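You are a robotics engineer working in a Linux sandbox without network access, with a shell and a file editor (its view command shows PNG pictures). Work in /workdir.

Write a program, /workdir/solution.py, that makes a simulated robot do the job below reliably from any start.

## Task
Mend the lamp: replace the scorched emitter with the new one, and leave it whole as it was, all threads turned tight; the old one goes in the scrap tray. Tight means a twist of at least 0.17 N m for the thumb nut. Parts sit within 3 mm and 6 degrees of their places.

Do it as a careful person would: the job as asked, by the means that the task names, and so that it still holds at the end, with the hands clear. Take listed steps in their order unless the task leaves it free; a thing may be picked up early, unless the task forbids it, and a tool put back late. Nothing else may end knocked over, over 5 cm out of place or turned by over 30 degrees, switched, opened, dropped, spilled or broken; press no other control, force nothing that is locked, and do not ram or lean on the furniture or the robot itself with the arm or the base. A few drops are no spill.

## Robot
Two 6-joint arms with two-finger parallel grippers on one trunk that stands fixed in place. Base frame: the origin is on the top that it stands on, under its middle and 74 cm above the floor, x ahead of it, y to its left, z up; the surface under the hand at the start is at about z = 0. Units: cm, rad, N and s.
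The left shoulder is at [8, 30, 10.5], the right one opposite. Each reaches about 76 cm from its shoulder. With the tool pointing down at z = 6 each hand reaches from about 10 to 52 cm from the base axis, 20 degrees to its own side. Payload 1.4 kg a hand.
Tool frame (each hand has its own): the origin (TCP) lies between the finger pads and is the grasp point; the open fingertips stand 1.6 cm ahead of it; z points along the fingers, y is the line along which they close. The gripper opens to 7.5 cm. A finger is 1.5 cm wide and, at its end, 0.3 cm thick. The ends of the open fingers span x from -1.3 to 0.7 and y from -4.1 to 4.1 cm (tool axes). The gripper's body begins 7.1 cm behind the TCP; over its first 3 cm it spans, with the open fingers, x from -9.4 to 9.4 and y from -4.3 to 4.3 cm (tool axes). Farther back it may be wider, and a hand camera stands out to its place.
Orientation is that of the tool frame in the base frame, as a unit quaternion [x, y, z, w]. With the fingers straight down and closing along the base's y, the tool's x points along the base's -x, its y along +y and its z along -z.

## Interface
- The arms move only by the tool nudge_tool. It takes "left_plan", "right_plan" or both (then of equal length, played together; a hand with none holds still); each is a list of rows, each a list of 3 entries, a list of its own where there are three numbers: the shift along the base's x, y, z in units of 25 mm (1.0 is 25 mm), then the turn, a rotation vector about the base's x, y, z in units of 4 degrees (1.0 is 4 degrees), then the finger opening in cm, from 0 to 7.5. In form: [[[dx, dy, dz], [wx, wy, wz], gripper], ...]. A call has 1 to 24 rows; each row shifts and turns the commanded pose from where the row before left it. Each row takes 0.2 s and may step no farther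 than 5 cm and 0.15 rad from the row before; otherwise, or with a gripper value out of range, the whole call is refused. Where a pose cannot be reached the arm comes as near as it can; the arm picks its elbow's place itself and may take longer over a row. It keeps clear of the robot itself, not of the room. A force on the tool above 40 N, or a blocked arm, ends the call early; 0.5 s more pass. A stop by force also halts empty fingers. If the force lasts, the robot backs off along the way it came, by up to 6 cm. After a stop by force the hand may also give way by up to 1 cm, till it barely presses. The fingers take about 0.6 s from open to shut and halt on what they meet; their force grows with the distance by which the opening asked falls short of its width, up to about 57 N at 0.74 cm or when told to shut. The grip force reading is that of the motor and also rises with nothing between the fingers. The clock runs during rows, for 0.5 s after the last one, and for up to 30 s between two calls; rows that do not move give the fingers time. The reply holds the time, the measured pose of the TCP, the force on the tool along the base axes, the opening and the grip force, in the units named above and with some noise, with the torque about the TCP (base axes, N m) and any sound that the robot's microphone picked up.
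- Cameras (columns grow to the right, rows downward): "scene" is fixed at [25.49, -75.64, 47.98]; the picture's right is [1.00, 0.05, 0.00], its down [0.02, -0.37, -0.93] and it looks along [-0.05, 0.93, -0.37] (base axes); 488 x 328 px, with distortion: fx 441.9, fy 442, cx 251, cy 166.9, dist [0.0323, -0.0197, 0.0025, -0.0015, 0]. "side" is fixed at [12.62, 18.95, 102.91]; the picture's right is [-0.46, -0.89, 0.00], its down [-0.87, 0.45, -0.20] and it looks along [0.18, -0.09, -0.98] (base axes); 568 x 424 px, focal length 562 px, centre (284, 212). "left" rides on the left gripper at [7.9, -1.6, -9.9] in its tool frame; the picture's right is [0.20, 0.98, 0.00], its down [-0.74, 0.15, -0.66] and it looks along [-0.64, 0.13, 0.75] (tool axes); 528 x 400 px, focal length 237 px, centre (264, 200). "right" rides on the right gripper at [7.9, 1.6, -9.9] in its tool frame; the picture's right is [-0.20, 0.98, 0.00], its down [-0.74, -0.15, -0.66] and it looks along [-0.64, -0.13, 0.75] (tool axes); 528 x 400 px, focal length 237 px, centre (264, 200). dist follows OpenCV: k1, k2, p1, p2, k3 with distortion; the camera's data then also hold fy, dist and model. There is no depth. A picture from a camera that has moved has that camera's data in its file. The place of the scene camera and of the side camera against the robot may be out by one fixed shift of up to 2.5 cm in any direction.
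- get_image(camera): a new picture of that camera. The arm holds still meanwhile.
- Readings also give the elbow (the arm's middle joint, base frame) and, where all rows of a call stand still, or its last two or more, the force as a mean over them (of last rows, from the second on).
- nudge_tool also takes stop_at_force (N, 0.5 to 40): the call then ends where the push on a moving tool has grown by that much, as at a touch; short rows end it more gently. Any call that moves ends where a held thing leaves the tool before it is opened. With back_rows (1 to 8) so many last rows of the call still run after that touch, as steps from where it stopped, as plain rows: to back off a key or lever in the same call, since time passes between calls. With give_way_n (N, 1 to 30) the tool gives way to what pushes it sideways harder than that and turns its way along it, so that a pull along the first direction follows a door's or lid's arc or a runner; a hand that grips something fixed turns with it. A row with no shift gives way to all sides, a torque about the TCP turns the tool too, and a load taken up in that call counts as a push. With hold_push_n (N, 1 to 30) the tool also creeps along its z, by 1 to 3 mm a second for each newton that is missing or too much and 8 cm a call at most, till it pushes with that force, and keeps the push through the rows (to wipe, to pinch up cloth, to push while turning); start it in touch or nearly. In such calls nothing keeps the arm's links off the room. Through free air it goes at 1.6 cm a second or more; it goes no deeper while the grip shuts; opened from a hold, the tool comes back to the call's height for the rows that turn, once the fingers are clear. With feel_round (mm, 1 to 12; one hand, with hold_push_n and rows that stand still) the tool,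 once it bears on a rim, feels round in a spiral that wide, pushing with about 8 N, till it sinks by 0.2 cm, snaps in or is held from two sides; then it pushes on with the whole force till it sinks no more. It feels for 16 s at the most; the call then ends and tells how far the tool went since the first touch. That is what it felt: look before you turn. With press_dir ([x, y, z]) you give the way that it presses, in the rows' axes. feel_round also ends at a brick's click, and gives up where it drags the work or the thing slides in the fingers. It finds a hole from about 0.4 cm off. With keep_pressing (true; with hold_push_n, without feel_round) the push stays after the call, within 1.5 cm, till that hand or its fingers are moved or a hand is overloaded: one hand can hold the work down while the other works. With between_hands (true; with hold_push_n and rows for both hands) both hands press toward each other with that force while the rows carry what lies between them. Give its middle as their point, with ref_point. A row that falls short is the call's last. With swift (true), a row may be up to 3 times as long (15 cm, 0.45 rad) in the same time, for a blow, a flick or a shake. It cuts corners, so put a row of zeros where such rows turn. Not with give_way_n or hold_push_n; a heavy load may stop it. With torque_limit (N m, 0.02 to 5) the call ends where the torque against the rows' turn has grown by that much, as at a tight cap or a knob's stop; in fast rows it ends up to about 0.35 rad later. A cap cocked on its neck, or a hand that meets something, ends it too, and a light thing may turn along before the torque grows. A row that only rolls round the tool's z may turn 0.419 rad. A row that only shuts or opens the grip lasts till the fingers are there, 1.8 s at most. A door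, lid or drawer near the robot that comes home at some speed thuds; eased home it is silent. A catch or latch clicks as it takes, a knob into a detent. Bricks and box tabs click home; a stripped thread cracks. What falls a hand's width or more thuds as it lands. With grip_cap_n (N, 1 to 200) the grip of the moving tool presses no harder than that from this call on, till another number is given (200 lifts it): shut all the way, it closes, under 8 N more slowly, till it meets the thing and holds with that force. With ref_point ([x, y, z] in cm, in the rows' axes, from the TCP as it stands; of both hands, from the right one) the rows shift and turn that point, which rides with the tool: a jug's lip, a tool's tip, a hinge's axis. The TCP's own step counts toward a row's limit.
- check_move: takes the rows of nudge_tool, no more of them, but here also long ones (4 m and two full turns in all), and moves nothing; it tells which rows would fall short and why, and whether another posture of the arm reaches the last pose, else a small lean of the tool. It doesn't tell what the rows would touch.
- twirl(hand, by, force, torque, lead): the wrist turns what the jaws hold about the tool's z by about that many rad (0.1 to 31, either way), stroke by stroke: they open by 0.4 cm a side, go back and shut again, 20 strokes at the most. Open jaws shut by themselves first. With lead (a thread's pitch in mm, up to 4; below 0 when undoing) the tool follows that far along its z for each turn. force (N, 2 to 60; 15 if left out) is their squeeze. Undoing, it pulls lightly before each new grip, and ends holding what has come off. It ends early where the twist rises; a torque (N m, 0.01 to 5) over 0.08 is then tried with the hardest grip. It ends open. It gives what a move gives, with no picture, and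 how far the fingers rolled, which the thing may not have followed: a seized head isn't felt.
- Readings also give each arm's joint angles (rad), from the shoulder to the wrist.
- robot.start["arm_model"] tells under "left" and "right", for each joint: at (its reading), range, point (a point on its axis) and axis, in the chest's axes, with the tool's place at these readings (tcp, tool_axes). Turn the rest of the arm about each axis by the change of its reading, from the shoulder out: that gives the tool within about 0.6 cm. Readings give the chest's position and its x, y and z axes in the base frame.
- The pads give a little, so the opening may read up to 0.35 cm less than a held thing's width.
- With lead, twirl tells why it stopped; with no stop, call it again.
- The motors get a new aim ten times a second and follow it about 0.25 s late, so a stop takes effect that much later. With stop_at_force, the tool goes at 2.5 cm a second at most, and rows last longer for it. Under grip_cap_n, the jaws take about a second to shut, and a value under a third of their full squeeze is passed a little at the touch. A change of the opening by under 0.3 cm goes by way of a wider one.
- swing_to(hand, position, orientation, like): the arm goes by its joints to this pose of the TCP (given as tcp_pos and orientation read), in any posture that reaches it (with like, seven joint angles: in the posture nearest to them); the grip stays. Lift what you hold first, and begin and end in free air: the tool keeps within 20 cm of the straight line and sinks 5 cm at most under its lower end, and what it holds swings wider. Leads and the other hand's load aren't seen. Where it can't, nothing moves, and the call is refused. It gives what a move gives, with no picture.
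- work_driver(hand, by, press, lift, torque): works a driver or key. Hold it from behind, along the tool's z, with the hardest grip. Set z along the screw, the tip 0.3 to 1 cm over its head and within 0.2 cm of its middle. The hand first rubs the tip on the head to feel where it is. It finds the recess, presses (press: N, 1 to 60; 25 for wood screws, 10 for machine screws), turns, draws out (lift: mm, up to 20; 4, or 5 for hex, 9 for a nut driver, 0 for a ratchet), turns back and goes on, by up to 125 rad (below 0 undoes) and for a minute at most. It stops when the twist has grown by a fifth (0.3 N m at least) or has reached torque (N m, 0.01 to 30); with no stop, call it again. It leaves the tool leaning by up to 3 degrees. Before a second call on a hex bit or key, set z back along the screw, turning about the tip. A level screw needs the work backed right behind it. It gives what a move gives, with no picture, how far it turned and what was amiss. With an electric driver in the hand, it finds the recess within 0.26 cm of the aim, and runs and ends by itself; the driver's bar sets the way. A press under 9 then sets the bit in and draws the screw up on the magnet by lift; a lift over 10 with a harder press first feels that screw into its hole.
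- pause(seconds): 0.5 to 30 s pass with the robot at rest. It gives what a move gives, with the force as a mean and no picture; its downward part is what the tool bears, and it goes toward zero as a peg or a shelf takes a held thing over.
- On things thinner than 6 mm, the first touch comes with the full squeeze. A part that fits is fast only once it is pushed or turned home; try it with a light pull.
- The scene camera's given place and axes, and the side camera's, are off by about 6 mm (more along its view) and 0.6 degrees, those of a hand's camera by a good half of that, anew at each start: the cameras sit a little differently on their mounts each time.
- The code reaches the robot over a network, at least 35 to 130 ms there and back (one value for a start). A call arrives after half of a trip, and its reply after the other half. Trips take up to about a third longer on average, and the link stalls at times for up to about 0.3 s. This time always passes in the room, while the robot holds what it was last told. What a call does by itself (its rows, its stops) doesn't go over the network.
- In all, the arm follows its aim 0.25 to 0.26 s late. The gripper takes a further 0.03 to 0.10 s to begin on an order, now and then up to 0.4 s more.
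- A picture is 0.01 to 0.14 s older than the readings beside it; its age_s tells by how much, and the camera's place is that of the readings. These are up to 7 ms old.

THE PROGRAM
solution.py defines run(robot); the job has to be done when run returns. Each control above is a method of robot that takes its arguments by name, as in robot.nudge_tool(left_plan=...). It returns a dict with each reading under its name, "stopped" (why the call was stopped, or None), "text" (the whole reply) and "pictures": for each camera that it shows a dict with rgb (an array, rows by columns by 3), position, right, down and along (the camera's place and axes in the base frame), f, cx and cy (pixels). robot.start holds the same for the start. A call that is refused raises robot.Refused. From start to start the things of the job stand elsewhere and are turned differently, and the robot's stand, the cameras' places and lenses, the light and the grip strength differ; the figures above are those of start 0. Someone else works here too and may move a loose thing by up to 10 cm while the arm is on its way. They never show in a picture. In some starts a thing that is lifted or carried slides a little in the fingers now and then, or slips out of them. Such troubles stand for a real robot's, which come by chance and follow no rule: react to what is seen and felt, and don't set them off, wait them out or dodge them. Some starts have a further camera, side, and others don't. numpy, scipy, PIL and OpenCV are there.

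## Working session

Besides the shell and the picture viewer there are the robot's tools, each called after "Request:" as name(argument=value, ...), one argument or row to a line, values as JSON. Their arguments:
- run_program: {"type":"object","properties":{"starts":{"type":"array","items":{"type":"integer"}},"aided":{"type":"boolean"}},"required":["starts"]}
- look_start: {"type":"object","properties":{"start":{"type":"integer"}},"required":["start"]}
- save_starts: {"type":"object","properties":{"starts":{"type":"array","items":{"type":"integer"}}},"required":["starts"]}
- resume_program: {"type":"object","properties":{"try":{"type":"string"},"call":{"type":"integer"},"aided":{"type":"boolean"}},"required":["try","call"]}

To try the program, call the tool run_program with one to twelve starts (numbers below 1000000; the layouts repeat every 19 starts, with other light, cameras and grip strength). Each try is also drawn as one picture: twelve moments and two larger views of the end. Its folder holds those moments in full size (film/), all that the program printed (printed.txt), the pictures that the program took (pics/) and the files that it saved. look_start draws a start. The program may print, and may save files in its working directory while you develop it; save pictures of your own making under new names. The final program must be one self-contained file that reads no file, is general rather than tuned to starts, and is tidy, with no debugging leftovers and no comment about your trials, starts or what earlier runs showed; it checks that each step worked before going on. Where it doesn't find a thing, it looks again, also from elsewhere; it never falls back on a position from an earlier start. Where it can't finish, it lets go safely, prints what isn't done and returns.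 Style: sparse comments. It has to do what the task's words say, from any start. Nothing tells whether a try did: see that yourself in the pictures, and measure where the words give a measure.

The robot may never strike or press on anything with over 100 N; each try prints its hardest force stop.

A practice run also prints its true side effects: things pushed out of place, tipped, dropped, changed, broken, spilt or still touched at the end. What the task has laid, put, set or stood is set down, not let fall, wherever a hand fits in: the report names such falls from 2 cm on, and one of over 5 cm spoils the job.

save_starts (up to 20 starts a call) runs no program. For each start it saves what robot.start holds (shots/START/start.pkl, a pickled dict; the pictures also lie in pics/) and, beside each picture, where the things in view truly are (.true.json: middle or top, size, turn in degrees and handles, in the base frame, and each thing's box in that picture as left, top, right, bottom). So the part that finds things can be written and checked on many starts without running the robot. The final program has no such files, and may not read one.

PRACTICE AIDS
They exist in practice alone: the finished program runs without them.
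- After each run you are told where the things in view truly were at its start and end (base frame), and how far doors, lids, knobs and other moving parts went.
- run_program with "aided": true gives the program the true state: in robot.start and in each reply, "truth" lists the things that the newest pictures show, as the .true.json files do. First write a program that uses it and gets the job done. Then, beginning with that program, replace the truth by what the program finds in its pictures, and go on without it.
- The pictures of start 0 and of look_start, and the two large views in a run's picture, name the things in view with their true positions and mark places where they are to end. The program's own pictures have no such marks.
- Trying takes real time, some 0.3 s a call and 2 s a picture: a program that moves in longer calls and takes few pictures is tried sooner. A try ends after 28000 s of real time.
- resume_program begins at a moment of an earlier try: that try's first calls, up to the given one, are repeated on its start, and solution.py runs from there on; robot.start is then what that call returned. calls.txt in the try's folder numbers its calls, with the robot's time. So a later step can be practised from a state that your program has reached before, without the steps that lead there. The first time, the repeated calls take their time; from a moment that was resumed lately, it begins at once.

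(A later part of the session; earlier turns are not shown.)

```bash
cd /workdir && sed -n 1,330p src/g_job.py
```

```text
# ---------------------------------------------------------------- looking about

def find_lamp(view, foot):
    ground = grid(np.arange(5.0, 60), np.arange(-60.0, 60))
    ground = ground[(norm(ground[:, :2] - foot) < 46) & view.open_to_view(apply(view.world, ground + SINK_TOP * Z))]
    places = view.climb(LAMP, lying(LAMP, ground, [Z]), np.array([1, 1, 1, 0.3, 0.3, 1]))
    fit = max((view.refine(LAMP, T, T, springs(1, 0.1)) for T in places), key=lambda one: one.score)
    T = inv(view.world) @ fit.T
    brass = min(view.likeness(NUT, fit.T @ flat(0, y, NUT_FOOT))[0] for y in (-STUD_Y, STUD_Y))
    LOG('find_lamp', round(fit.support, 2), round(fit.count), round(brass, 2), round(view.likeness(LAMP, fit.T)[0], 2), T[:3, 3], round(tilt_of(T) / DEG, 1))
    upright = tilt_of(T) < 10 * DEG and abs(T[2, 3]) < 4
    return fit if upright and fit.support > 0.45 and fit.count > 150 and brass > 0.35 and view.likeness(LAMP, fit.T)[0] > 0.7 else None


def choose_hand(hands):
    """The hand nearest to the lamp, with a view from it and the lamp's fit in that. The other hand is parked."""
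    for hand in hands:
        hand.move(raised(hand.tool(), 2), hand.post(0, 26, 15), hand.post(-0.45, 22, 15))
    for inward, hand in itertools.product((0.55, 0.85, 0.2, -0.2), hands):
        hand.move(hand.post(inward, 24, 19, 0.35))
        view = hand.look()
        fit = find_lamp(view, hand.foot)
        if fit and (inv(view.world) @ fit.T)[1, 3] * hand.side > -2:
            idle = hands[hand is hands[0]]
            for place in np.linspace(idle.foot, idle.tool()[:2, 3], 5):
                hand.bench.fence(place, ARM_RADIUS)
            hand.bench.fence(hand.foot, FOOT_RADIUS, FOOT_HEIGHT)
            return hand, view, fit
        hand.park()
    raise Trouble('the lamp was not found')


class Worker:
    """Finds, picks up, sets down and fits loose parts."""

    def __init__(self, hand):
        self.hand, self.bench = hand, hand.bench

    def survey(self, view, fit):
        hand, bench = self.hand, self.bench
        shots, sightings = [view.shot], [(hand.q, fit)]

        def views():
            return (View(data, hand.mount, gap, q, hand.forward(q + hand.usual_bias)) for data, gap, q in shots)
        lamp = hand.calibrate(sightings, inv(view.world) @ fit.T)
        stations = ((0, 12, 15, 0), (-0.7, 10, 14, 0.3), (-1.6, 4, 14, 0), (0, 2, 13, 0), (1.6, 4, 14, 0), (0.7, 9, 13, 0))
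        for i, station in enumerate(stations):
            hand.move(hand.facing(lamp[:3, 3], *station), opening=3.0 if i < 2 else 7.5)
            view = hand.look(study=i < 2)
            shots.append(view.shot)
            fit = view.locate(LAMP, view.world @ lamp, springs(1, 0.05), reach=25)
            if fit.support > 0.45:
                sightings.append((hand.q, fit))
                lamp = hand.calibrate(sightings, lamp)
        if len(sightings) < 4:
            raise Trouble('the lamp could not be measured')
        lamp = max((lamp, lamp @ flat(0, 0, 0, np.pi)), key=lambda T: sum(
            view.refine(LAMP, view.world @ T, view.world @ T, springs(0.3, 0.02)).score for view in views()))
        places = [flat(0, 0), flat(0, 0, SINK_TOP), flat(0, 0, FRAME_FOOT), flat(0, STUD_Y, NUT_FOOT), flat(0, -STUD_Y, NUT_FOOT)]
        for thing, place in zip([bench.lamp, bench.old, bench.frame] + bench.nuts, places):
            thing.pose, thing.lost, thing.mounted = lamp @ place, False, thing in (bench.old, bench.frame)
        for post in ((1.0, 22, 16), (0.6, 14, 14), (-0.1, 14, 14), (0.0, 24, 16)):
            hand.move(hand.post(*post))
            shots.append(hand.look().shot)
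        for view in views():
            bench.chart(view)
        for thing in (bench.tray, bench.new):
            spotted = [(bench.spot(thing, view), thing.pose) for view in views()]
            spotted = [(fit.score, T) for fit, T in spotted if fit and T[2, 3] < 0.5]
            if spotted:
                thing.pose = max(spotted, key=lambda pair: pair[0])[1]
            else:
                self.find(thing)
            bench.chart()
        bench.mark_leaflet()

    def viewpoints(self, thing):
        hand = self.hand
        places = ([] if thing.pose is None else [thing.middle()]) + [self.bench.lamp.middle()]
        for place, (turn, back) in itertools.product(places, ((0, 5), (1.6, 2), (-1.6, 2))):
            yield hand.facing(place, turn, back, 14)
        for (radius, lean), inward in itertools.product(((22, 0), (34, 0.2), (14, 0)), (1.0, 0.5, 0.0, -0.5)):
            yield hand.post(inward, radius, 15, lean)
        for inward, turn in itertools.product((0.9, 0.0), (-1.8, 1.8)):
            yield hand.post(inward, 18, 15) @ flat(0, 0, 0, turn)

    def find(self, thing, view=None):
        hand, bench = self.hand, self.bench
        thing.lost, thing.mounted = True, False
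        for view in filter(None, itertools.chain([view or hand.look()], map(hand.look_from, list(self.viewpoints(thing))))):
            bench.chart(view)
            if bench.spot(thing, view) and self.confirm(thing, view):
                LOG('FOUND', thing.name, thing.pose[:3, 3], round(yaw_of(thing.pose) / DEG), round(tilt_of(thing.pose) / DEG))
                return
        thing.mirages, thing.settled = [], thing is bench.tray
        raise Trouble(f'the {thing.name} was not found')

    def confirm(self, thing, view):
        """Looks at a thing just spotted from other sides, till one pose fits the views."""
        hand, bench, place = self.hand, self.bench, thing.middle()
        seen_from = wrap(np.arctan2(*(place - inv(view.world)[:3, 3])[1::-1]) - hand.bearing(place))
        turns = [turn for turn in (0, -1.0, 1.0, -1.7, 1.7) if abs(turn - seen_from) > 0.6][:3]
        views, guesses, sure = [view], [thing.pose] + thing.twins(thing.pose), False
        for view in filter(None, (hand.look_from(hand.facing(place, turn, 2, place[2] + 5)) for turn in turns)):
            bench.chart(view)
            views.append(view)
            if bench.spot(thing, view):
                guesses += [thing.pose] + thing.twins(thing.pose)
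            fits = bench.weigh(thing, guesses, views)
            sure = len(fits) > 1 and any(fit.support > 0.45 and fit.score > 45 + 8 * min(thing.model.radius, 5) for fit in fits)
            LOG('confirm', sure, thing.middle(), round(tilt_of(thing.pose) / DEG), len(views), [(round(fit.support, 2), round(fit.score)) for fit in fits])
            if sure and len(fits) == len(views) and (len(views) > 2 or bench.resting(thing, thing.pose) is not None):
                break
            if len(fits) < len(views) - 1:
                break
        thing.lost = not sure
        thing.mirages += [] if sure else [place]
        return sure

    def sight(self, thing, twins=False):
        """Looks at a thing from close by. If it is not in its place, finds it and returns False."""
        view = self.hand.look()
        self.bench.chart(view)
        fit = self.bench.track(thing, view, twins, twins)
        if fit:
            self.hand.anchor(thing.pose @ inv(fit.T) @ self.hand.mount)
        else:
            thing.mirages.append(thing.middle())
            self.find(thing, view)
        return fit is not None

    # ------------------------------------------------------------ picking up

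    def grips(self, part):
        """(cost, tool pose, width) for the ways to grip the part as it lies."""
        T, body = part.pose, part.model.solids[-1].points
        waist, R, scrap = body.mean(axis=0), part.pose[:3, :3], part is self.bench.old
        closings = [(s * R[:, i], cost) for i, cost in enumerate((0, 0.6, 0.3 if scrap else 1.2)) for s in (-1, 1)]
        if part.model is NUT:
            closings[:4] = [(R @ rot(k * np.pi / 8 * Z) @ X, 0) for k in range(16)]
        # A tilted part can also be taken by its edges, with the fingers level.
        closings += [(unit(y * (1, 1, 0)), cost + 0.8) for y, cost in closings if 0.15 < abs(y[2]) < 0.7]
        shifts = (0, -2.5, 2.5) if part.model is FRAME else (0,) if part.model is NUT else (0, -1, 1)
        for y, cost in closings:
            width = np.ptp(apply(T, part.model.outline) @ y)
            if abs(y[2]) > 0.75 or width > 6:
                continue
            down = unit(y * y[2] - Z)
            square = np.arctan2(np.cross(down, -R[:, 2]) @ y, -down @ R[:, 2])
            along = unit(np.cross(y, R[:, 2])) if abs(y @ R[:, 2]) < 0.5 else R[:, 1]
            for roll in np.r_[np.clip(square, -0.95, 0.95), np.arange(-0.9, 0.91, 0.06)]:
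                z = rot(roll * y) @ down
                tool = pose(apply(T, waist), np.c_[np.cross(y, z), y, z]) @ pose((-0.1, 0, -1.1))
                sunk = tool[2, 3] + min(tool[2, :3] @ (x, 0, TIP) for x in FINGER_CUTS[0][1:3]) - apply(T, waist)[2] + waist[2]
                turn = abs(wrap(heading_of(tool) - self.hand.bearing(T[:3, 3])))
                habit = part.grip is not None and part.model is not NUT and y @ R @ part.grip[:3, 1] > 0.9
                fumbled = sum(norm(twist_of(inv(S) @ tool) * (1, 1, 1, 6, 6, 6)) < 4 for S in part.fumbles)
                total = cost + angle_between(z, -Z if scrap else -R[:, 2]) + 0.02 * turn ** 2 - 0.1 * habit + 0.4 * fumbled
                for shift, rise in itertools.product(shifts, (0.22, 0.45, 0.8)):
                    yield total + 0.4 * rise + 0.1 * abs(shift), pose(shift * along + (rise - sunk) * Z) @ tool, width

    def above(self, part, T, height=1.0):
        """T drawn back between the fingers' faces till their tips are that high over the part."""
        y = T[:3, 1]
        way = unit(Z - y * y[2])
        return pose(way * (part.span()[1] + height - apply(T, TIP * Z)[2]) / way[2]) @ T

    def shows(self, part, T):
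        """Whether the camera sees most of the part from the tool's pose T."""
        eye, points = apply(T, inv(self.hand.mount)[:3, 3]), apply(part.pose, part.model.specks[::4, :3])
        hidden = [other.model.hides(apply(inv(other.pose), eye), apply(inv(other.pose), points)) for other in self.bench.known(part)]
        return np.any(hidden, axis=0).mean() < 0.4

    def choose_grip(self, part):
        hand = self.hand
        for cost, T, width in sorted(self.grips(part), key=lambda grip: grip[0]):
            for opening in (width + 1.4, width + 0.7):
                if hand.slack(T, opening, part) < 0 or hand.slack(T, width, part) < -0.1 or not self.shows(part, T):
                    continue
                hover = self.above(part, T)
                way_in = [pose(p, T[:3, :3]) for p in np.linspace(T[:3, 3], hover[:3, 3], 4)[1:]] + [raised(hover, h) for h in (1.5, 3)]
                if all(hand.slack(S, opening, part) > 0 for S in way_in) and hand.reaches(T, way_in[-1]):
                    LOG('grip', part.name, round(cost, 2), round(opening - width, 1), T[:3, 3], round(heading_of(T), 2), round(np.pi - tilt_of(T), 2))
                    return inv(part.pose) @ T, width, opening
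        return None

    def slides(self, part):
        """(cost, shift) for the best slide of the part in each direction that is open."""
        hand, bench, skin = self.hand, self.bench, apply(part.pose, part.model.specks[:, :3])
        free = cv2.distanceTransform((bench.heights == 0).astype(np.uint8), cv2.DIST_L2, 5)
        grips = sorted(self.grips(part), key=lambda grip: grip[0])[:90:3]

        def room(shift):
            return np.minimum(free[bench.cells(skin + shift)], bench.distance(skin + shift, bench.known(part)))

        def cost(shift):
            stuck = all(hand.slack(pose(shift) @ T, width + 2.4, part) < 0 for _, T, width in grips)
            remote = max(abs(norm((part.middle() + shift)[:2] - hand.foot) - 29) - 9, 0)
            return 2 * stuck + 0.2 * remote + 0.03 * norm(shift) - room(shift).clip(0, 6).mean() / 2
        for angle in yaw_of(bench.lamp.pose) + np.arange(16) * np.pi / 8:
            shifts = np.outer(np.arange(1, 10), rot(angle * Z) @ X)
            shifts = list(itertools.takewhile(lambda shift: room(shift).min() > min(room(0).min() - 0.4, 0.3), shifts))[2:]
            if shifts:
                yield min(((cost(shift), shift) for shift in shifts), key=lambda slide: slide[0])

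    def pushes(self, part):
        """(cost, tool pose, stroke) for the ways in which the shut fingers can slide the part along."""
        middle, bearing, (foot, top) = part.middle(), self.hand.bearing(part.middle()), part.span()
        for cost, shift in self.slides(part):
            way = unit(shift)
            tip = middle - (((middle - apply(part.pose, part.model.outline)) @ way).max() + 1.5) * way
            for turn, lean, rise in itertools.product(np.linspace(-2, 2, 13), (0, 0.25, 0.5), (0.35, 0.55, 0.8, 1.1)):
                T = downward((*tip[:2], foot + rise), bearing, lean) @ flat(0, 0, -TIP, turn)
                # The fingers' slanted back would ride up on the part.
                if foot + rise < top - 0.4 and T[:3, 0] @ way > -0.4:
                    yield cost + lean + rise + 0.3 * abs((way @ T[:3, :2]).prod()), T, shift + 0.9 * way

    def shove(self, part):
        """Slides a part on the table to a roomier place, if the fingers get behind it."""
        hand = self.hand
        for _, T, stroke in sorted(self.pushes(part) if part.span()[0] < 2 else [], key=lambda push: push[0]):
            hover = raised(T, part.span()[1] + 1 - apply(T, TIP * Z)[2])
            stops = [T] + [pose(share * stroke) @ T for share in (0.25, 0.5, 0.75, 1)] + [pose(0.9 * stroke) @ hover]
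            if all(hand.slack(S, 0.5, part) > 0 for S in stops + [hover]) and hand.reaches(*stops) and hand.way_to(hover, 0.5):
                LOG('shove', part.name, part.middle(), T[:3, 3], round(heading_of(T), 2), round(np.pi - tilt_of(T), 2), stroke)
                before = part.middle()
                hand.travel(hover, 0.5)
                if not self.shows(part, hover) or self.sight(part):
                    hand.move(*(pose((part.middle() - before) * (1, 1, 0)) @ S for S in [hover] + stops), pace=0.8)
                    part.pose, part.settled, part.fumbles = pose(stroke) @ part.pose, False, []
                    self.find(part)
                return True
        return False

    def pick(self, part):
        hand, planned = self.hand, None
        if part.lost:
            self.find(part)
        for attempt in range(16):
            fresh = planned is None or norm(twist_of(inv(planned) @ part.pose) * (1, 1, 1, 6, 6, 6)) > 0.8 + 0.08 * attempt
            if fresh:
                planned, choice = None, self.choose_grip(part)
                if (not choice or len(part.fumbles) > 2) and self.shove(part):
                    continue
                if not choice:
                    break
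                planned, (grip, width, opening) = part.pose, choice
            hover = self.above(part, part.pose @ grip)
            miss = twist_of(pose(-TIP * Z) @ inv(hand.tool()) @ hover @ pose(TIP * Z))
            if norm(miss[:3]) > 1.2 or norm(miss[3:]) > 0.15 or hand.opening != opening:
                # Till the hand has got there, the grip counts as one that failed.
                part.fumbles.append(planned @ grip)
                hand.travel(hover, opening)
                part.fumbles.pop()
            elif norm(miss[:2]) > 0.15 + 0.02 * attempt or norm(miss[3:]) > 0.035 + 0.004 * attempt or attempt == 0:
                hand.correct(hover, TIP * Z, 0.3, 1.3 * DEG)
            else:
                hand.move(part.pose @ grip, pace=0.6)
                if self.close_on(part, grip, width):
                    return
                part.fumbles, planned = part.fumbles + [planned @ grip], None
                continue
            if not self.sight(part, twins=fresh and attempt < 4):
                part.fumbles, planned = part.fumbles + [planned @ grip], None
        part.lost = True
        part.mirages.append(part.middle())
        raise Trouble(f'the {part.name} could not be gripped')

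    def straddle(self, part, grip):
        """Whether the part shows between the open fingers, which are then put right."""
        hand, expected = self.hand, part.middle()
        for _ in range(3):
            view = hand.look()
            # Metal loses its colour in the hand's shadow.
            view.colours[WARM] = view.colours[OPAQUE]
            fit = self.bench.track(part, view)
            if not fit or norm(part.middle() - expected) > 0.6:
                return False
            hand.anchor(part.pose @ inv(fit.T) @ hand.mount)
            LOG('at', twist_of(inv(part.pose @ grip) @ hand.tool()) / (1, 1, 1, DEG, DEG, DEG))
            size = (abs(apply(inv(hand.tool()) @ part.pose @ grip, TIP * Z) - TIP * Z) / (0.2, 0.35, 0.13)).max()
            if size > 1:
                hand.correct(part.pose @ grip, TIP * Z, 0.1)
            if size < 2:
                break
        return True

    def close_on(self, part, grip, width):
        hand = self.hand
        back = self.above(part, hand.tool(), 2)
        if self.straddle(part, grip):
            part.settled = False
            hand.fingers(max(width - 0.9, 0))
            LOG('closed', hand.gap, width)
            if part.model in EMITTERS and min(width, hand.gap) > 3 and (hand.gap > 3.75) != (width > 3.75):
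                # The fingers tell an emitter's length from its width better than the picture does.
                part.pose, width = part.pose @ flat(0, 0, 0, np.pi / 2), 7.6 - width
            if abs(hand.gap - width + 0.1) < 0.3:
                hand.hold(part, inv(part.pose) @ hand.tool())
                return True
            hand.fingers(width + 1.2)
        hand.move(back, pace=1)
        self.sight(part, twins=True)
        return False

    def lift(self, height):
        hand, part = self.hand, self.hand.held
        q, before = hand.q, hand.tool()
        for more in (0, 0.6):
            hand.move(raised(before, height + more), pace=0.5)
            if not part or hand.tool()[2, 3] > before[2, 3] + height - 0.9:
                return
        hand.send([q])
        hand.held = None
        raise Trouble(f'the {part.name} is stuck')

    def back_off(self):
        """After a mishap: frees the fingers of anything that they are not meant to hold, and rises."""
        hand = self.hand
        if not hand.held and hand.gap > hand.opening + 0.2:
            hand.fingers(min(hand.gap + 1.2, 7.5))
        self.lift(np.clip(13 - hand.tool()[2, 3], 0, 3))

    def let_go(self):
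        hand, part = self.hand, self.hand.held
        hand.send([hand.q])
        hand.held = None
        opening = next((hand.gap + more for more in (1.3, 0.9) if hand.slack(raised(hand.tool(), 0.5), hand.gap + more, part) > 0), hand.gap + 0.6)
```

```bash
cd /workdir && sed -n 331,600p src/g_job.py
```

```text
        hand.move(self.above(part, hand.tool(), 1.8), opening=opening, pace=0.8)

    def held_squarely(self):
        part = self.hand.held
        tips = apply(part.grip, TIP * Z)
        if part.model is NUT:
            return tilt_of(part.grip) > np.pi - 0.12 and norm(tips[:2]) < 0.6 and -0.2 < tips[2] < 1.1
        return tilt_of(part.grip) > np.pi - 0.25 and abs(part.grip[0, 1]) > 0.9 and tips[2] > -0.1

    # ------------------------------------------------------------ setting down

    def attitudes(self, any_side):
        """(cost, the tool's turn at heading zero) with which the held part comes to rest, the more upright the cheaper."""
        grip = self.hand.held.grip
        for up, (lean, leeway) in itertools.product((Z, X, -X, Y, -Y, -Z), ((0, 0), (0, 0.09), (0, 0.18), (0, 0.3), (0, 0.45), (0.25, 0.3), (0.45, 0.5))):
            R = downward((0, 0, 0), 0, lean)[:3, :3]
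            turn = swing(R @ grip[:3, :3].T @ up, Z)
            if up[2] or leeway < 0.2:
                yield (0 if any_side else 20) * (1 - up[2]) + 6 * leeway + norm(turn), rot(unit(turn) * max(norm(turn) - leeway, 0)) @ R

    def over(self, spot, R):
        """The tool's pose with that turn at which the held part touches down, its middle over the spot."""
        part = self.hand.held
        T = pose(R=R) @ inv(part.grip)
        return pose(spot - np.r_[apply(T, part.model.middle)[:2], apply(T, part.model.outline)[:, 2].min()], R)

    def choose_landing(self, spots, costs, any_side):
        hand, bench, part = self.hand, self.bench, self.hand.held
        fingers, options = gripper_points(hand.gap + 1.4), []
        points = np.vstack([fingers, apply(inv(part.grip), part.model.outline)])
        for cost, R in self.attitudes(any_side):
            if (apply(self.over(np.zeros(3), R), fingers)[:, 2] + 0.1 > np.minimum(0.1 * (TIP - fingers[:, 2]), 0.6)).all():
                for i, turn in itertools.product(np.argsort(costs)[:80], np.linspace(-1.8, 1.8, 9)):
                    heading = hand.bearing(spots[i]) + turn
                    options.append((cost + costs[i] + 0.1 * turn ** 2 + 0.3 * abs(wrap(heading - heading_of(hand.tool()))), i, heading, R))
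        for choosy, (_, i, heading, R) in itertools.product((not any_side, False), sorted(options, key=lambda option: option[0])):
            T = self.over(spots[i], rot(heading * Z) @ R)
            top = (T @ inv(part.grip))[:3, 2]
            if choosy and top[2] < 0.7:
                # A part that is not upright yet needs room for a leaning grip.
                regrip = downward(spots[i] + 2.4 * Z, heading if top[2] < -0.7 else np.arctan2(-top[1], -top[0]), 0.78)
                if not all(hand.slack(pose(d) @ regrip, 6, part) > 0 for d in (X, -X, Y, -Y)) or not hand.reaches(regrip):
                    continue
            if bench.clearance(apply(raised(T, 1.0), points), part).min() > 0.85 and hand.reaches(raised(T, -1), raised(T, 5)):
                if hand.slack(raised(T, 0.3), hand.gap + 1.4, part) > 0:
                    return spots[i], T[:3, :3]
        raise Trouble(f'there is no room for the {part.name}')

    def touch_down(self, T):
        hand = self.hand
        for depth in (0.5, 1.0, 1.6):
            hand.move(raised(T, -depth), pace=0.5)
            LOG('down', round(hand.tool()[2, 3] - T[2, 3], 2), depth)
            if hand.tool()[2, 3] > T[2, 3] - depth + 0.25:
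                break
        self.let_go()

    def set_aside(self):
        """Sets the held part down on a roomy spot of the table."""
        hand, bench, part = self.hand, self.bench, self.hand.held
        for _ in range(4):
            free = cv2.distanceTransform((bench.bare & (bench.heights == 0)).astype(np.uint8), cv2.DIST_L2, 5).ravel()
            room = np.minimum(free, bench.distance(CELLS + 0.5 * Z, bench.known(part))) - part.model.radius
            radius = norm(CELLS[:, :2] - hand.foot)
            costs = 0.1 * norm(CELLS[:, :2] - part.middle()[:2]) + (abs(radius - 28) / 8) ** 2 + 0.8 * np.maximum(5 - room, 0)
            good = (room > 1.5) & (radius < 45) & (CELLS % 2 == 0).all(axis=1)
            spot, R = self.choose_landing(CELLS[good], costs[good], False)
            LOG('aside', part.name, spot)
            hand.travel(raised(self.over(spot, R), 3))
            view = hand.look()
            around = CELLS[norm(CELLS - spot) < part.model.radius + 1]
            points = apply(view.world, around)
            taken = view.open_to_view(points, bench.others(view)) & ~view.colours[TABLE][view.pixels(points)]
            LOG('taken', taken.sum(), len(taken))
            if taken.sum() < 3 + 0.1 * len(around):
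                self.touch_down(self.over(spot, R))
                part.settled = tilt_of(part.pose) < 0.2
                part.settled = self.sight(part, twins=True)
                return
            bench.bare[bench.cells(around[taken])] = False
            bench.chart()
        raise Trouble(f'there is no room for the {part.name}')

    def in_tray(self, part):
        """Looks into the tray, where the part shows as a patch that is not red."""
        hand, bench, tray = self.hand, self.bench, self.bench.tray
        floor = grid(np.arange(-4, 4.1, 0.25), np.arange(-5.5, 5.6, 0.25)) + 0.5 * Z
        for back, lean in ((3, 0), (6, 0.2), (10, 0.4), (14, 0.5)):
            view = hand.look_from(hand.facing(tray.middle(), 0, back, 12, lean))
            fit = view and bench.track(tray, view)
            if fit:
                view.world, points = fit.T @ inv(tray.pose), apply(fit.T, floor)
                patch = view.open_to_view(points, bench.others(view, part)) & ~view.colours[RED][view.pixels(points)]
                LOG('patch', patch.sum())
                if part.lost and patch.sum() > 50:
                    part.pose = tray.pose @ pose(floor[patch].mean(axis=0))
                part.lost, part.settled = patch.sum() <= 50, patch.sum() > 50
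                return part.settled
            if view:
                self.find(tray, view)
        raise Trouble('the scrap tray cannot be looked into')

    def discard(self, part):
        hand, tray = self.hand, self.bench.tray
        if not hand.held:
            if part.settled and self.in_tray(part):
                return
            try:
                self.pick(part)
            except Trouble:
                # What has fallen into the tray is set down anew only if the fingers get at it.
                self.back_off()
                if part.mounted or not self.in_tray(part):
                    raise
                return
            self.lift(1.5)
        inside, landing = grid(np.linspace(-1.6, 1.6, 5), np.linspace(-3, 3, 7)) + 0.4 * Z, None
        for _ in range(8):
            if tray.lost:
                self.find(tray)
            if landing is None:
                spot, R = self.choose_landing(apply(tray.pose, inside), 0.3 * norm(inside), True)
                landing = apply(inv(tray.pose), spot)
            T, before = self.over(apply(tray.pose, landing), R), tray.pose
            hand.travel(raised(T, 4.2))
            if not self.sight(tray) or norm(twist_of(inv(before) @ tray.pose) * (1, 1, 1, 6, 6, 6)) > 1:
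                landing = None
                continue
            T = self.over(apply(tray.pose, landing), R)
            hand.move(raised(T, 3), raised(T, 1.5), pace=0.8)
            self.touch_down(T)
            if self.in_tray(part):
                return
            break
        raise Trouble(f'the {part.name} is not in the scrap tray')

    # ------------------------------------------------------------ fitting parts

    def take_squarely(self, part):
        """Picks the part up, by way of the table as often as it takes to turn it upright."""
        for _ in range(5):
            if not self.hand.held:
                self.pick(part)
                self.lift(1.5)
            self.hand.look()
            LOG('held', apply(part.grip, TIP * Z), round(180 - tilt_of(part.grip) / DEG, 1))
            if self.held_squarely():
                return
            self.set_aside()
        raise Trouble(f'the {part.name} could not be gripped squarely')

    def miss(self, part, seat):
        """The held part's shift and turn from its seat, as a new picture shows them."""
        self.hand.look_at_lamp()
        if part.model is NUT:
            spin = flat(0, 0, 0, yaw_of(inv(seat) @ part.pose))
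            part.grip, part.pose = spin @ part.grip, part.pose @ inv(spin)
        miss = twist_of(inv(seat) @ part.pose)
        LOG('miss', miss / (1, 1, 1, DEG, DEG, DEG))
        if not self.held_squarely() and miss[2] > 0.3:
            raise Trouble(f'the {part.name} slid in the fingers')
        return miss

    def caught(self, nut, seat):
        """Whether the stud's tip has caught the held nut. If so, the tip tells its distance better than the picture does."""
        hand = self.hand
        miss, ray = (seat - nut.pose)[:3, 3], unit((nut.pose - hand.tool() @ inv(hand.mount))[:3, 3])
        LOG('caught', miss - (miss @ ray) * ray, round(miss @ ray, 2), round(tilt_of(nut.pose) / DEG, 1))
        if norm(np.cross(miss, ray)) > 0.13 or norm(miss) > 0.35:
            return False
        nut.grip = inv(pose((miss @ ray) * ray) @ nut.pose) @ hand.tool()
        hand.anchor(pose(miss) @ nut.pose @ nut.grip)
        return True

    def thread(self, part, seat, tips):
        """Brings the held part's holes onto the pins or studs, which stand that high over the seat. Returns the seat as turned."""
        hand = self.hand
        turns = np.arange(0, 2 * np.pi, np.pi / 12 if part.model is NUT else np.pi)
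        wanted = STROKE if part.model is NUT else 0

        def cost(T):
            tool = T @ inv(part.grip)
            turn = abs(wrap(heading_of(tool) - hand.bearing(T[:3, 3]) - wanted))
            return turn + 10 * (not hand.reaches(tool, raised(tool, 3))) - (part.model is FRAME and np.allclose(T, seat))
        seat = min((seat @ flat(0, 0, 0, turn) for turn in turns), key=cost)
        hand.travel(raised(seat, STUD_TOP + 1.2 - seat[2, 3]) @ part.grip)
        slack, pressed = 0.045, False
        for _ in range(50):
            miss = self.miss(part, seat)
            off, over = norm(miss[:2]) + 0.7 * part.model.radius * abs(miss[5]), miss[2] - tips
            if part.model is NUT and pressed and self.caught(part, seat):
                return seat
            pressed = False
            if part.model is not NUT and over < -0.12 and off < 0.25:
                hand.move(raised(hand.tool(), -miss[2] - 0.3), pace=0.4)
                if self.miss(part, seat)[2] < 0.3:
                    return seat
                self.lift(tips + 0.5)
            elif over < 0.45 and off < slack + 0.03 * (over < 0.1) and norm(miss[3:5]) < 2.5 * DEG:
                # The shoulder alone lowers the hand with the least swerve.
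                hand.hop(-(max(over, 0.15) + 0.3) / hand.jacobian(hand.q)[1][2, 1] * np.eye(6)[1])
                slack, pressed = 0.045, True
            elif over < 0.06:
                self.lift(0.35 - over)
            else:
                height = 0.3 if off < 0.3 or over < 0.5 else 0.6
                goal = raised(seat, tips + height) @ part.grip
                if over > height + 0.35:
                    hand.move(goal, pace=max(0.2, over / 5))
                else:
                    hand.correct(goal, inv(part.grip)[:3, 3], 0.12, 1.5 * DEG)
                slack = min(slack + 0.003, 0.09)
        raise Trouble(f'the {part.name} does not go onto its seat')

    def seated(self, part, height):
        """Looks whether the part sits in the middle of the lamp at that height."""
        part.mounted = False
        view = self.hand.look_at_lamp()
        others = self.bench.others(view, part)
        seat = min((self.bench.lamp.pose @ flat(0, 0, height, turn) for turn in (0, np.pi)),
                   key=lambda T: abs(yaw_of(inv(T) @ part.pose)))
        fit = view.locate(part.model, view.world @ seat, springs(0.3, 0.05), others)
        miss = twist_of(inv(view.world @ seat) @ fit.T)
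        LOG('seated', part.name, miss / (1, 1, 1, DEG, DEG, DEG))
        part.lost = not self.bench.judge(part, view, fit, others) or norm(miss[:3]) > 0.3 or norm(miss[3:]) > 5 * DEG
        part.mounted = not part.lost
        part.pose = seat @ flat(miss[0], miss[1], 0, miss[5]) if part.mounted else seat
        return part.mounted

    def fit(self, part, height, tips):
        self.take_squarely(part)
        self.thread(part, self.bench.lamp.pose @ flat(0, 0, height), tips - height)
        self.let_go()
        if not self.seated(part, height):
            raise Trouble(f'the {part.name} is not on its seat')

    def clear_away(self, part):
        """Gets the part off the lamp and onto the table."""
        if not self.hand.held:
            if part.lost:
                self.find(part)
            if part.span()[1] < 4.5:
                return
            self.pick(part)
            self.lift(2.5)
        self.set_aside()
```

```bash
cd /workdir && cat src/h_nuts.py; cat body_drill.py; cat body_drop.py
```

```text
# ---------------------------------------------------------------- the thumb nuts

STROKE, LEAD = 1.7, 0.1 / (2 * np.pi)  # a stroke turns the hand from -STROKE to STROKE; cm per rad
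THREAD = 0.61  # a nut comes off this high over its seat
NUT_GRIP = downward((0.1, 0, 1.87), 0)
NUT_OPEN, NUT_SHUT = 3.7, 1.5
TIGHT = 0.38  # N m beyond the friction, well over the 0.17 asked for


class Stud:
    """Turns a nut on one stud. Heights count from the nut's seat, angles from the middle of a stroke."""

    def __init__(self, worker, nut):
        self.worker, self.hand, self.bench, self.nut = worker, worker.hand, worker.bench, nut
        self.seat = flat(*nut.pose[:3, 3], self.hand.bearing(nut.pose[:3, 3]))
        self.height, self.angle, self.friction = 0.0, 0.0, []

    def place(self, angle, height=None):
        return self.seat @ flat(0, 0, self.height if height is None else height, angle)

    def carries_nut(self):
        if self.nut.lost:
            self.worker.find(self.nut)
        off = inv(self.seat) @ self.nut.pose
        return not self.hand.held and norm(off[:2, 3]) < 0.6 and abs(off[2, 3]) < THREAD + 0.5 and tilt_of(off) < 0.15

    def measure(self):
        view, nut = self.hand.look_at_lamp(), self.nut
        others = self.bench.others(view, nut)
        fit = view.locate(NUT, view.world @ self.place(0), springs((0.01, 0.01, 0.2), 0.002), others, 10)
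        if not self.bench.judge(nut, view, fit, others):
            nut.lost = True
            raise Trouble('a thumb nut is not on its stud')
        height = (inv(view.world @ self.seat) @ fit.T)[2, 3]
        LOG('nut', round(self.height, 3), round(height, 3), twist_of(inv(self.place(self.angle) @ NUT_GRIP) @ self.hand.tool()) / (1, 1, 1, DEG, DEG, DEG))
        if abs(height - self.height) > 0.18:
            self.height = height
        nut.pose, nut.lost = self.place(0), False

    def line_up(self, over=0.0):
        for attempt in range(5):
            self.measure()
            goal = raised(self.place(self.angle), over) @ NUT_GRIP
            miss = twist_of(pose(-Z) @ inv(self.hand.tool()) @ goal @ pose(Z))
            size = max(norm(miss[:3]) / 0.18, norm(miss[3:5]) / (1.5 * DEG))
            if size > 1:
                self.hand.correct(goal, Z)
            if size < 2:
                return
        raise Trouble('the hand does not come to the thumb nut')

    def approach(self, angle):
        self.angle = angle
        self.hand.travel(raised(self.place(angle), 2.2) @ NUT_GRIP, NUT_OPEN)
        self.line_up(2.2)
        self.hand.move(self.place(angle) @ NUT_GRIP, pace=0.6)

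    def leave(self):
        self.hand.send([self.hand.q])
        self.hand.move(raised(self.hand.tool(), 3.2), opening=NUT_OPEN, pace=1)

    def turn(self, angle, opening=None, grip=NUT_GRIP, press=0.0):
        """Swings the hand round the stud, with the nut unless the fingers are open. Returns the twist against the turn."""
        hand, path, q = self.hand, [], self.hand.q
        height = self.height + (0 if opening == NUT_OPEN else LEAD * (angle - self.angle))
        n = 1 + int(abs(angle - self.angle) / (0.3 if opening == NUT_OPEN else 0.25))
        for at, level in np.linspace((self.angle, self.height), (angle, height), n + 1)[1:]:
            q = hand.solve(self.place(at, level - press) @ grip, q)
            if q is None:
                raise Trouble('a thumb nut is out of reach')
            path.append(q)
        reply = hand.follow(path, opening=opening, swift=True)
        twist = -np.sign(angle - self.angle) * reply[hand.name + '_torque'][2]
        LOG('turn', round(angle, 2), 'twist', twist, 'gap', hand.gap, reply[hand.name + '_force'])
        self.angle, self.height = angle, height
        return twist

    def comes_off(self, grip=None):
        """Pulls lightly at the gripped nut, and ends holding it if it is free."""
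        hand, nut = self.hand, self.nut
        q, before = hand.q, hand.tool()
        hand.hold(nut, inv(self.place(self.angle)) @ before if grip is None else grip)
        hand.move(raised(before, 1.2), pace=0.5)
        LOG('pull', round(hand.tool()[2, 3] - before[2, 3], 2), hand.reply[hand.name + '_force'])
        if hand.tool()[2, 3] < before[2, 3] + 0.45:
            hand.held, nut.pose = None, self.place(0)
            hand.send([q])
        return hand.held is nut

    def undo(self):
        if self.carries_nut():
            self.approach(-STROKE)
            for _ in range(20):
                self.line_up()
                self.turn(STROKE, NUT_SHUT)
                if self.height > THREAD and self.comes_off():
                    self.worker.lift(1.0)
                    break
                self.turn(-STROKE, NUT_OPEN)
            else:
                raise Trouble('a thumb nut does not come off')
        self.worker.clear_away(self.nut)

    def start(self):
        """Sets the nut on the stud and turns it till the thread holds it."""
        for _ in range(3):
            self.worker.take_squarely(self.nut)
            seat = self.worker.thread(self.nut, self.place(0, THREAD), STUD_TOP - NUT_FOOT - THREAD)
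            self.angle, self.height = yaw_of(inv(self.seat) @ seat), THREAD
            self.hand.held, self.nut.pose = None, seat
            self.turn(-STROKE, grip=self.nut.grip, press=0.3)
            if not self.comes_off(self.nut.grip):
                return
        raise Trouble('a thumb nut does not take its thread')

    def run_down(self):
        """Screws the nut on till it is just short of the frame, which would tip under one nut alone."""
        if self.carries_nut():
            self.approach(STROKE)
        else:
            self.start()
            self.turn(STROKE, NUT_OPEN)
        for _ in range(20):
            self.line_up()
            left = (self.height - 0.025) / LEAD
            if left < 0.5:
                return self.leave()
            twist = self.turn(STROKE - min(left, 2 * STROKE), NUT_SHUT)
            self.friction.append(twist)
            if left < 2 * STROKE or (twist > np.median(self.friction) + 0.25 and self.height < 0.15):
                return self.leave()
            if self.height > THREAD - 0.04 and self.comes_off():
                self.start()
            self.turn(STROKE, NUT_OPEN)
        raise Trouble('a thumb nut does not run down')

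    def tighten(self, wanted):
        """Turns in ever smaller steps till the twist is reached or the fingers slip. Returns the angle that it took."""
        friction, turned = np.clip(np.median(self.friction or [0.1]), 0.03, 0.2), 0.0
        self.approach(0.9)
        for _ in range(8):
            self.line_up()
            self.hand.fingers(NUT_SHUT)
            twist = peak = 0.0
            while self.angle > -STROKE + 0.3:
                by = np.clip((wanted - twist) / 1.2, 0.07, min(0.3, 0.07 + turned))
                twist, turned = self.turn(self.angle - by) - friction, turned + by
                peak = max(peak, twist)
                if twist >= wanted or (peak > 0.3 and twist < peak - 0.1):
                    self.leave()
                    return turned
            self.hand.send([self.hand.q])
            self.turn(0.9, NUT_OPEN)
        raise Trouble('a thumb nut does not get tight')


# ---------------------------------------------------------------- the job

def tighten_evenly(studs):
    for stud in studs[::-1]:
        stud.tighten(TIGHT / 2)
    for i in range(8):
        if studs[1 - i % 2].tighten(TIGHT) < 0.3 and i > 0:
            return
    raise Trouble('the thumb nuts do not stay tight')


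def inspect_lamp(worker, studs):
    hand, bench = worker.hand, worker.bench
    hand.travel(hand.facing(bench.lamp.middle(), 0, 1, 13), 7.5)
    if not worker.seated(bench.frame, FRAME_FOOT):
        raise Trouble('the window frame is not on its seat')
    for stud in studs:
        stud.measure()
        if stud.height > 0.2:
            raise Trouble('a thumb nut is not down on the window frame')


def persist(worker, action, tries=8):
    for attempt in range(tries):
        try:
            if attempt:
                worker.back_off()
            return action()
        except Exception:
            LOG('TROUBLE', WHY())
            if attempt == tries - 1:
                raise


def withdraw(worker):
    """Sets down what the hand still holds and takes the hand out of the way."""
    hand = worker.hand
    if hand.held:
        worker.set_aside()
    hand.travel(hand.post(-0.45, 22, 15), 7.5)


def run(robot):
    bench = Bench()
    try:
        hand, view, fit = choose_hand([Hand(robot, name, bench) for name in ('right', 'left')])
        worker = Worker(hand)
        worker.survey(view, fit)
    except Exception as trouble:
        print(f'Nothing is done: {trouble}.')
        return
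    studs = [Stud(worker, nut) for nut in bench.nuts]
    steps = [('take off the first thumb nut', studs[0].undo),
             ('take off the second thumb nut', studs[1].undo),
             ('lift off the window frame', lambda: worker.clear_away(bench.frame)),
             ('put the scorched emitter in the scrap tray', lambda: worker.discard(bench.old)),
             ('fit the new emitter', lambda: worker.fit(bench.new, SINK_TOP, PIN_TOP)),
             ('put the window frame back', lambda: worker.fit(bench.frame, FRAME_FOOT, STUD_TOP)),
             ('screw on the first thumb nut', studs[0].run_down),
             ('screw on the second thumb nut', studs[1].run_down),
             ('tighten the thumb nuts', lambda: tighten_evenly(studs)),
             ('check the lamp', lambda: inspect_lamp(worker, studs)),
             ('check the scrap tray', lambda: worker.discard(bench.old))]
    try:
        while steps:
            LOG('STEP', steps[0][0])
            hand.relax()
            persist(worker, steps[0][1])
            del steps[0]
        print('The lamp is mended.')
    except Exception as trouble:
        print(f'Stopped: {trouble}. Not done: {", ".join(name for name, _ in steps)}.')
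    try:
        if steps:
            worker.back_off()
        persist(worker, lambda: withdraw(worker), 3)
    except Exception as trouble:
        print(f'The hand is not clear: {trouble}.')
    LOG('DONE')

# practice only: lets parts fall on their way, to exercise the recovery
def _drop(w,part,seat,r):
    s=w.hand;G=raised(seat,STUD_TOP+1.0-seat[2,3])
    here=s.tool();goal=downward(G[:3,3]+1.8*Z,heading_of(here))
    path=s.way_to(goal,0) or [goal]
    wt=np.array([1/(3+norm(T[:2,3]-s.bench.lamp.pose[:2,3])) for T in path])
    try:
        for _ in range(20):
            T=path[r.choice(len(path),p=wt/wt.sum())]
            T=pose(T[:3,3]+np.r_[r.uniform(-1.5,1.5,2),r.uniform(0,.5)],T[:3,:3]@rot(r.uniform(-1,1,3)*(.1,.3,.3)))
            p=s.way_to(T,6)
            if p: s.move(*p);break
    except Trouble as e:
        LOG('SAYS',e)
        if not s.held: w.back_off();LOG('DROP',part.name);return
    o=s.opening;at=part.middle()
    s.held,part.lost=None,True;s.fingers(s.gap+0.8);s.send([s.q]*3);s.fingers(o)
    LOG('DROP',part.name,at)
def _drill(w,part,seat,n,r):
    for _ in range(n):
        t0=Logged.t
        try:
            if not w.hand.held: persist(w,lambda:w.take_squarely(part) if part is not w.bench.old else (w.pick(part),w.lift(1.5)),3)
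            _drop(w,part,seat,r);t0=Logged.t
            if part is w.bench.old: persist(w,lambda:w.discard(part),2)
            else: persist(w,lambda:w.take_squarely(part),2)
            LOG('RESULT ok',part.name,round(Logged.t-t0))
        except Trouble as e:
            LOG('RESULT FAIL',part.name,round(Logged.t-t0),e);w.back_off();break
    if w.hand.held: persist(w,lambda:w.hand.held and w.set_aside())
def _run(robot):
    r=np.random.default_rng(int(robot.start['pictures']['scene']['rgb'].astype(np.int64).sum())+SEED)
    bench=Bench();hand,view,fit=choose_hand([Hand(robot,name,bench) for name in ('right','left')])
    w=Worker(hand);w.survey(view,fit);studs=[Stud(w,nut) for nut in bench.nuts]
    LOG('STEP','a b c d');persist(w,studs[0].undo);persist(w,studs[1].undo)
    persist(w,lambda:w.clear_away(bench.frame))
    _drill(w,bench.old,bench.lamp.pose,1,r)
    _drill(w,bench.new,bench.lamp.pose,4,r)
    _drill(w,bench.frame,bench.lamp.pose,5,r)
    for i in (0,1):
        if not any(nut.lost for nut in bench.nuts): _drill(w,bench.nuts[i],studs[i].seat,1,r)
LIMIT=1500;SEED=1

# practice only: lets the carried part fall now and then, to exercise the recovery
_travel,_persist=Hand.travel,persist;_due=[False];_rng=[]
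def _travel2(s,goal,opening=None):
    if s.held and _due[0]:
        r=_rng[0];path=s.way_to(goal,0)
        if path:
            w=np.array([1/(2+norm(T[:2,3]-s.bench.lamp.pose[:2,3])) for T in path])
            for _ in range(20):
                T=path[r.choice(len(path),p=w/w.sum())]
                T=pose(T[:3,3]+np.r_[r.uniform(-2.5,2.5,2),r.uniform(0,1)],T[:3,:3]@rot(r.uniform(-1,1,3)*(.25,.35,.3)))
                p=s.way_to(T,6)
                if p:
                    _due[0]=False;part=s.held;s.move(*p);o=s.opening
                    s.held,part.lost=None,True;s.fingers(s.gap+1.2);s.send([s.q]*5);s.fingers(o)
                    raise Trouble(f'DROPPED the {part.name} at {part.middle()}')
    return _travel(s,goal,opening)
Hand.travel=_travel2
def persist(worker,action,tries=8):
    if not _rng: _rng.append(np.random.default_rng(int(worker.hand.robot.start['pictures']['scene']['rgb'].astype(np.int64).sum())))
    _due[0]=_rng[0].random()<0.6 and tries>3
    return _persist(worker,action,tries)
def tighten_evenly(studs): pass
LIMIT=2000
```

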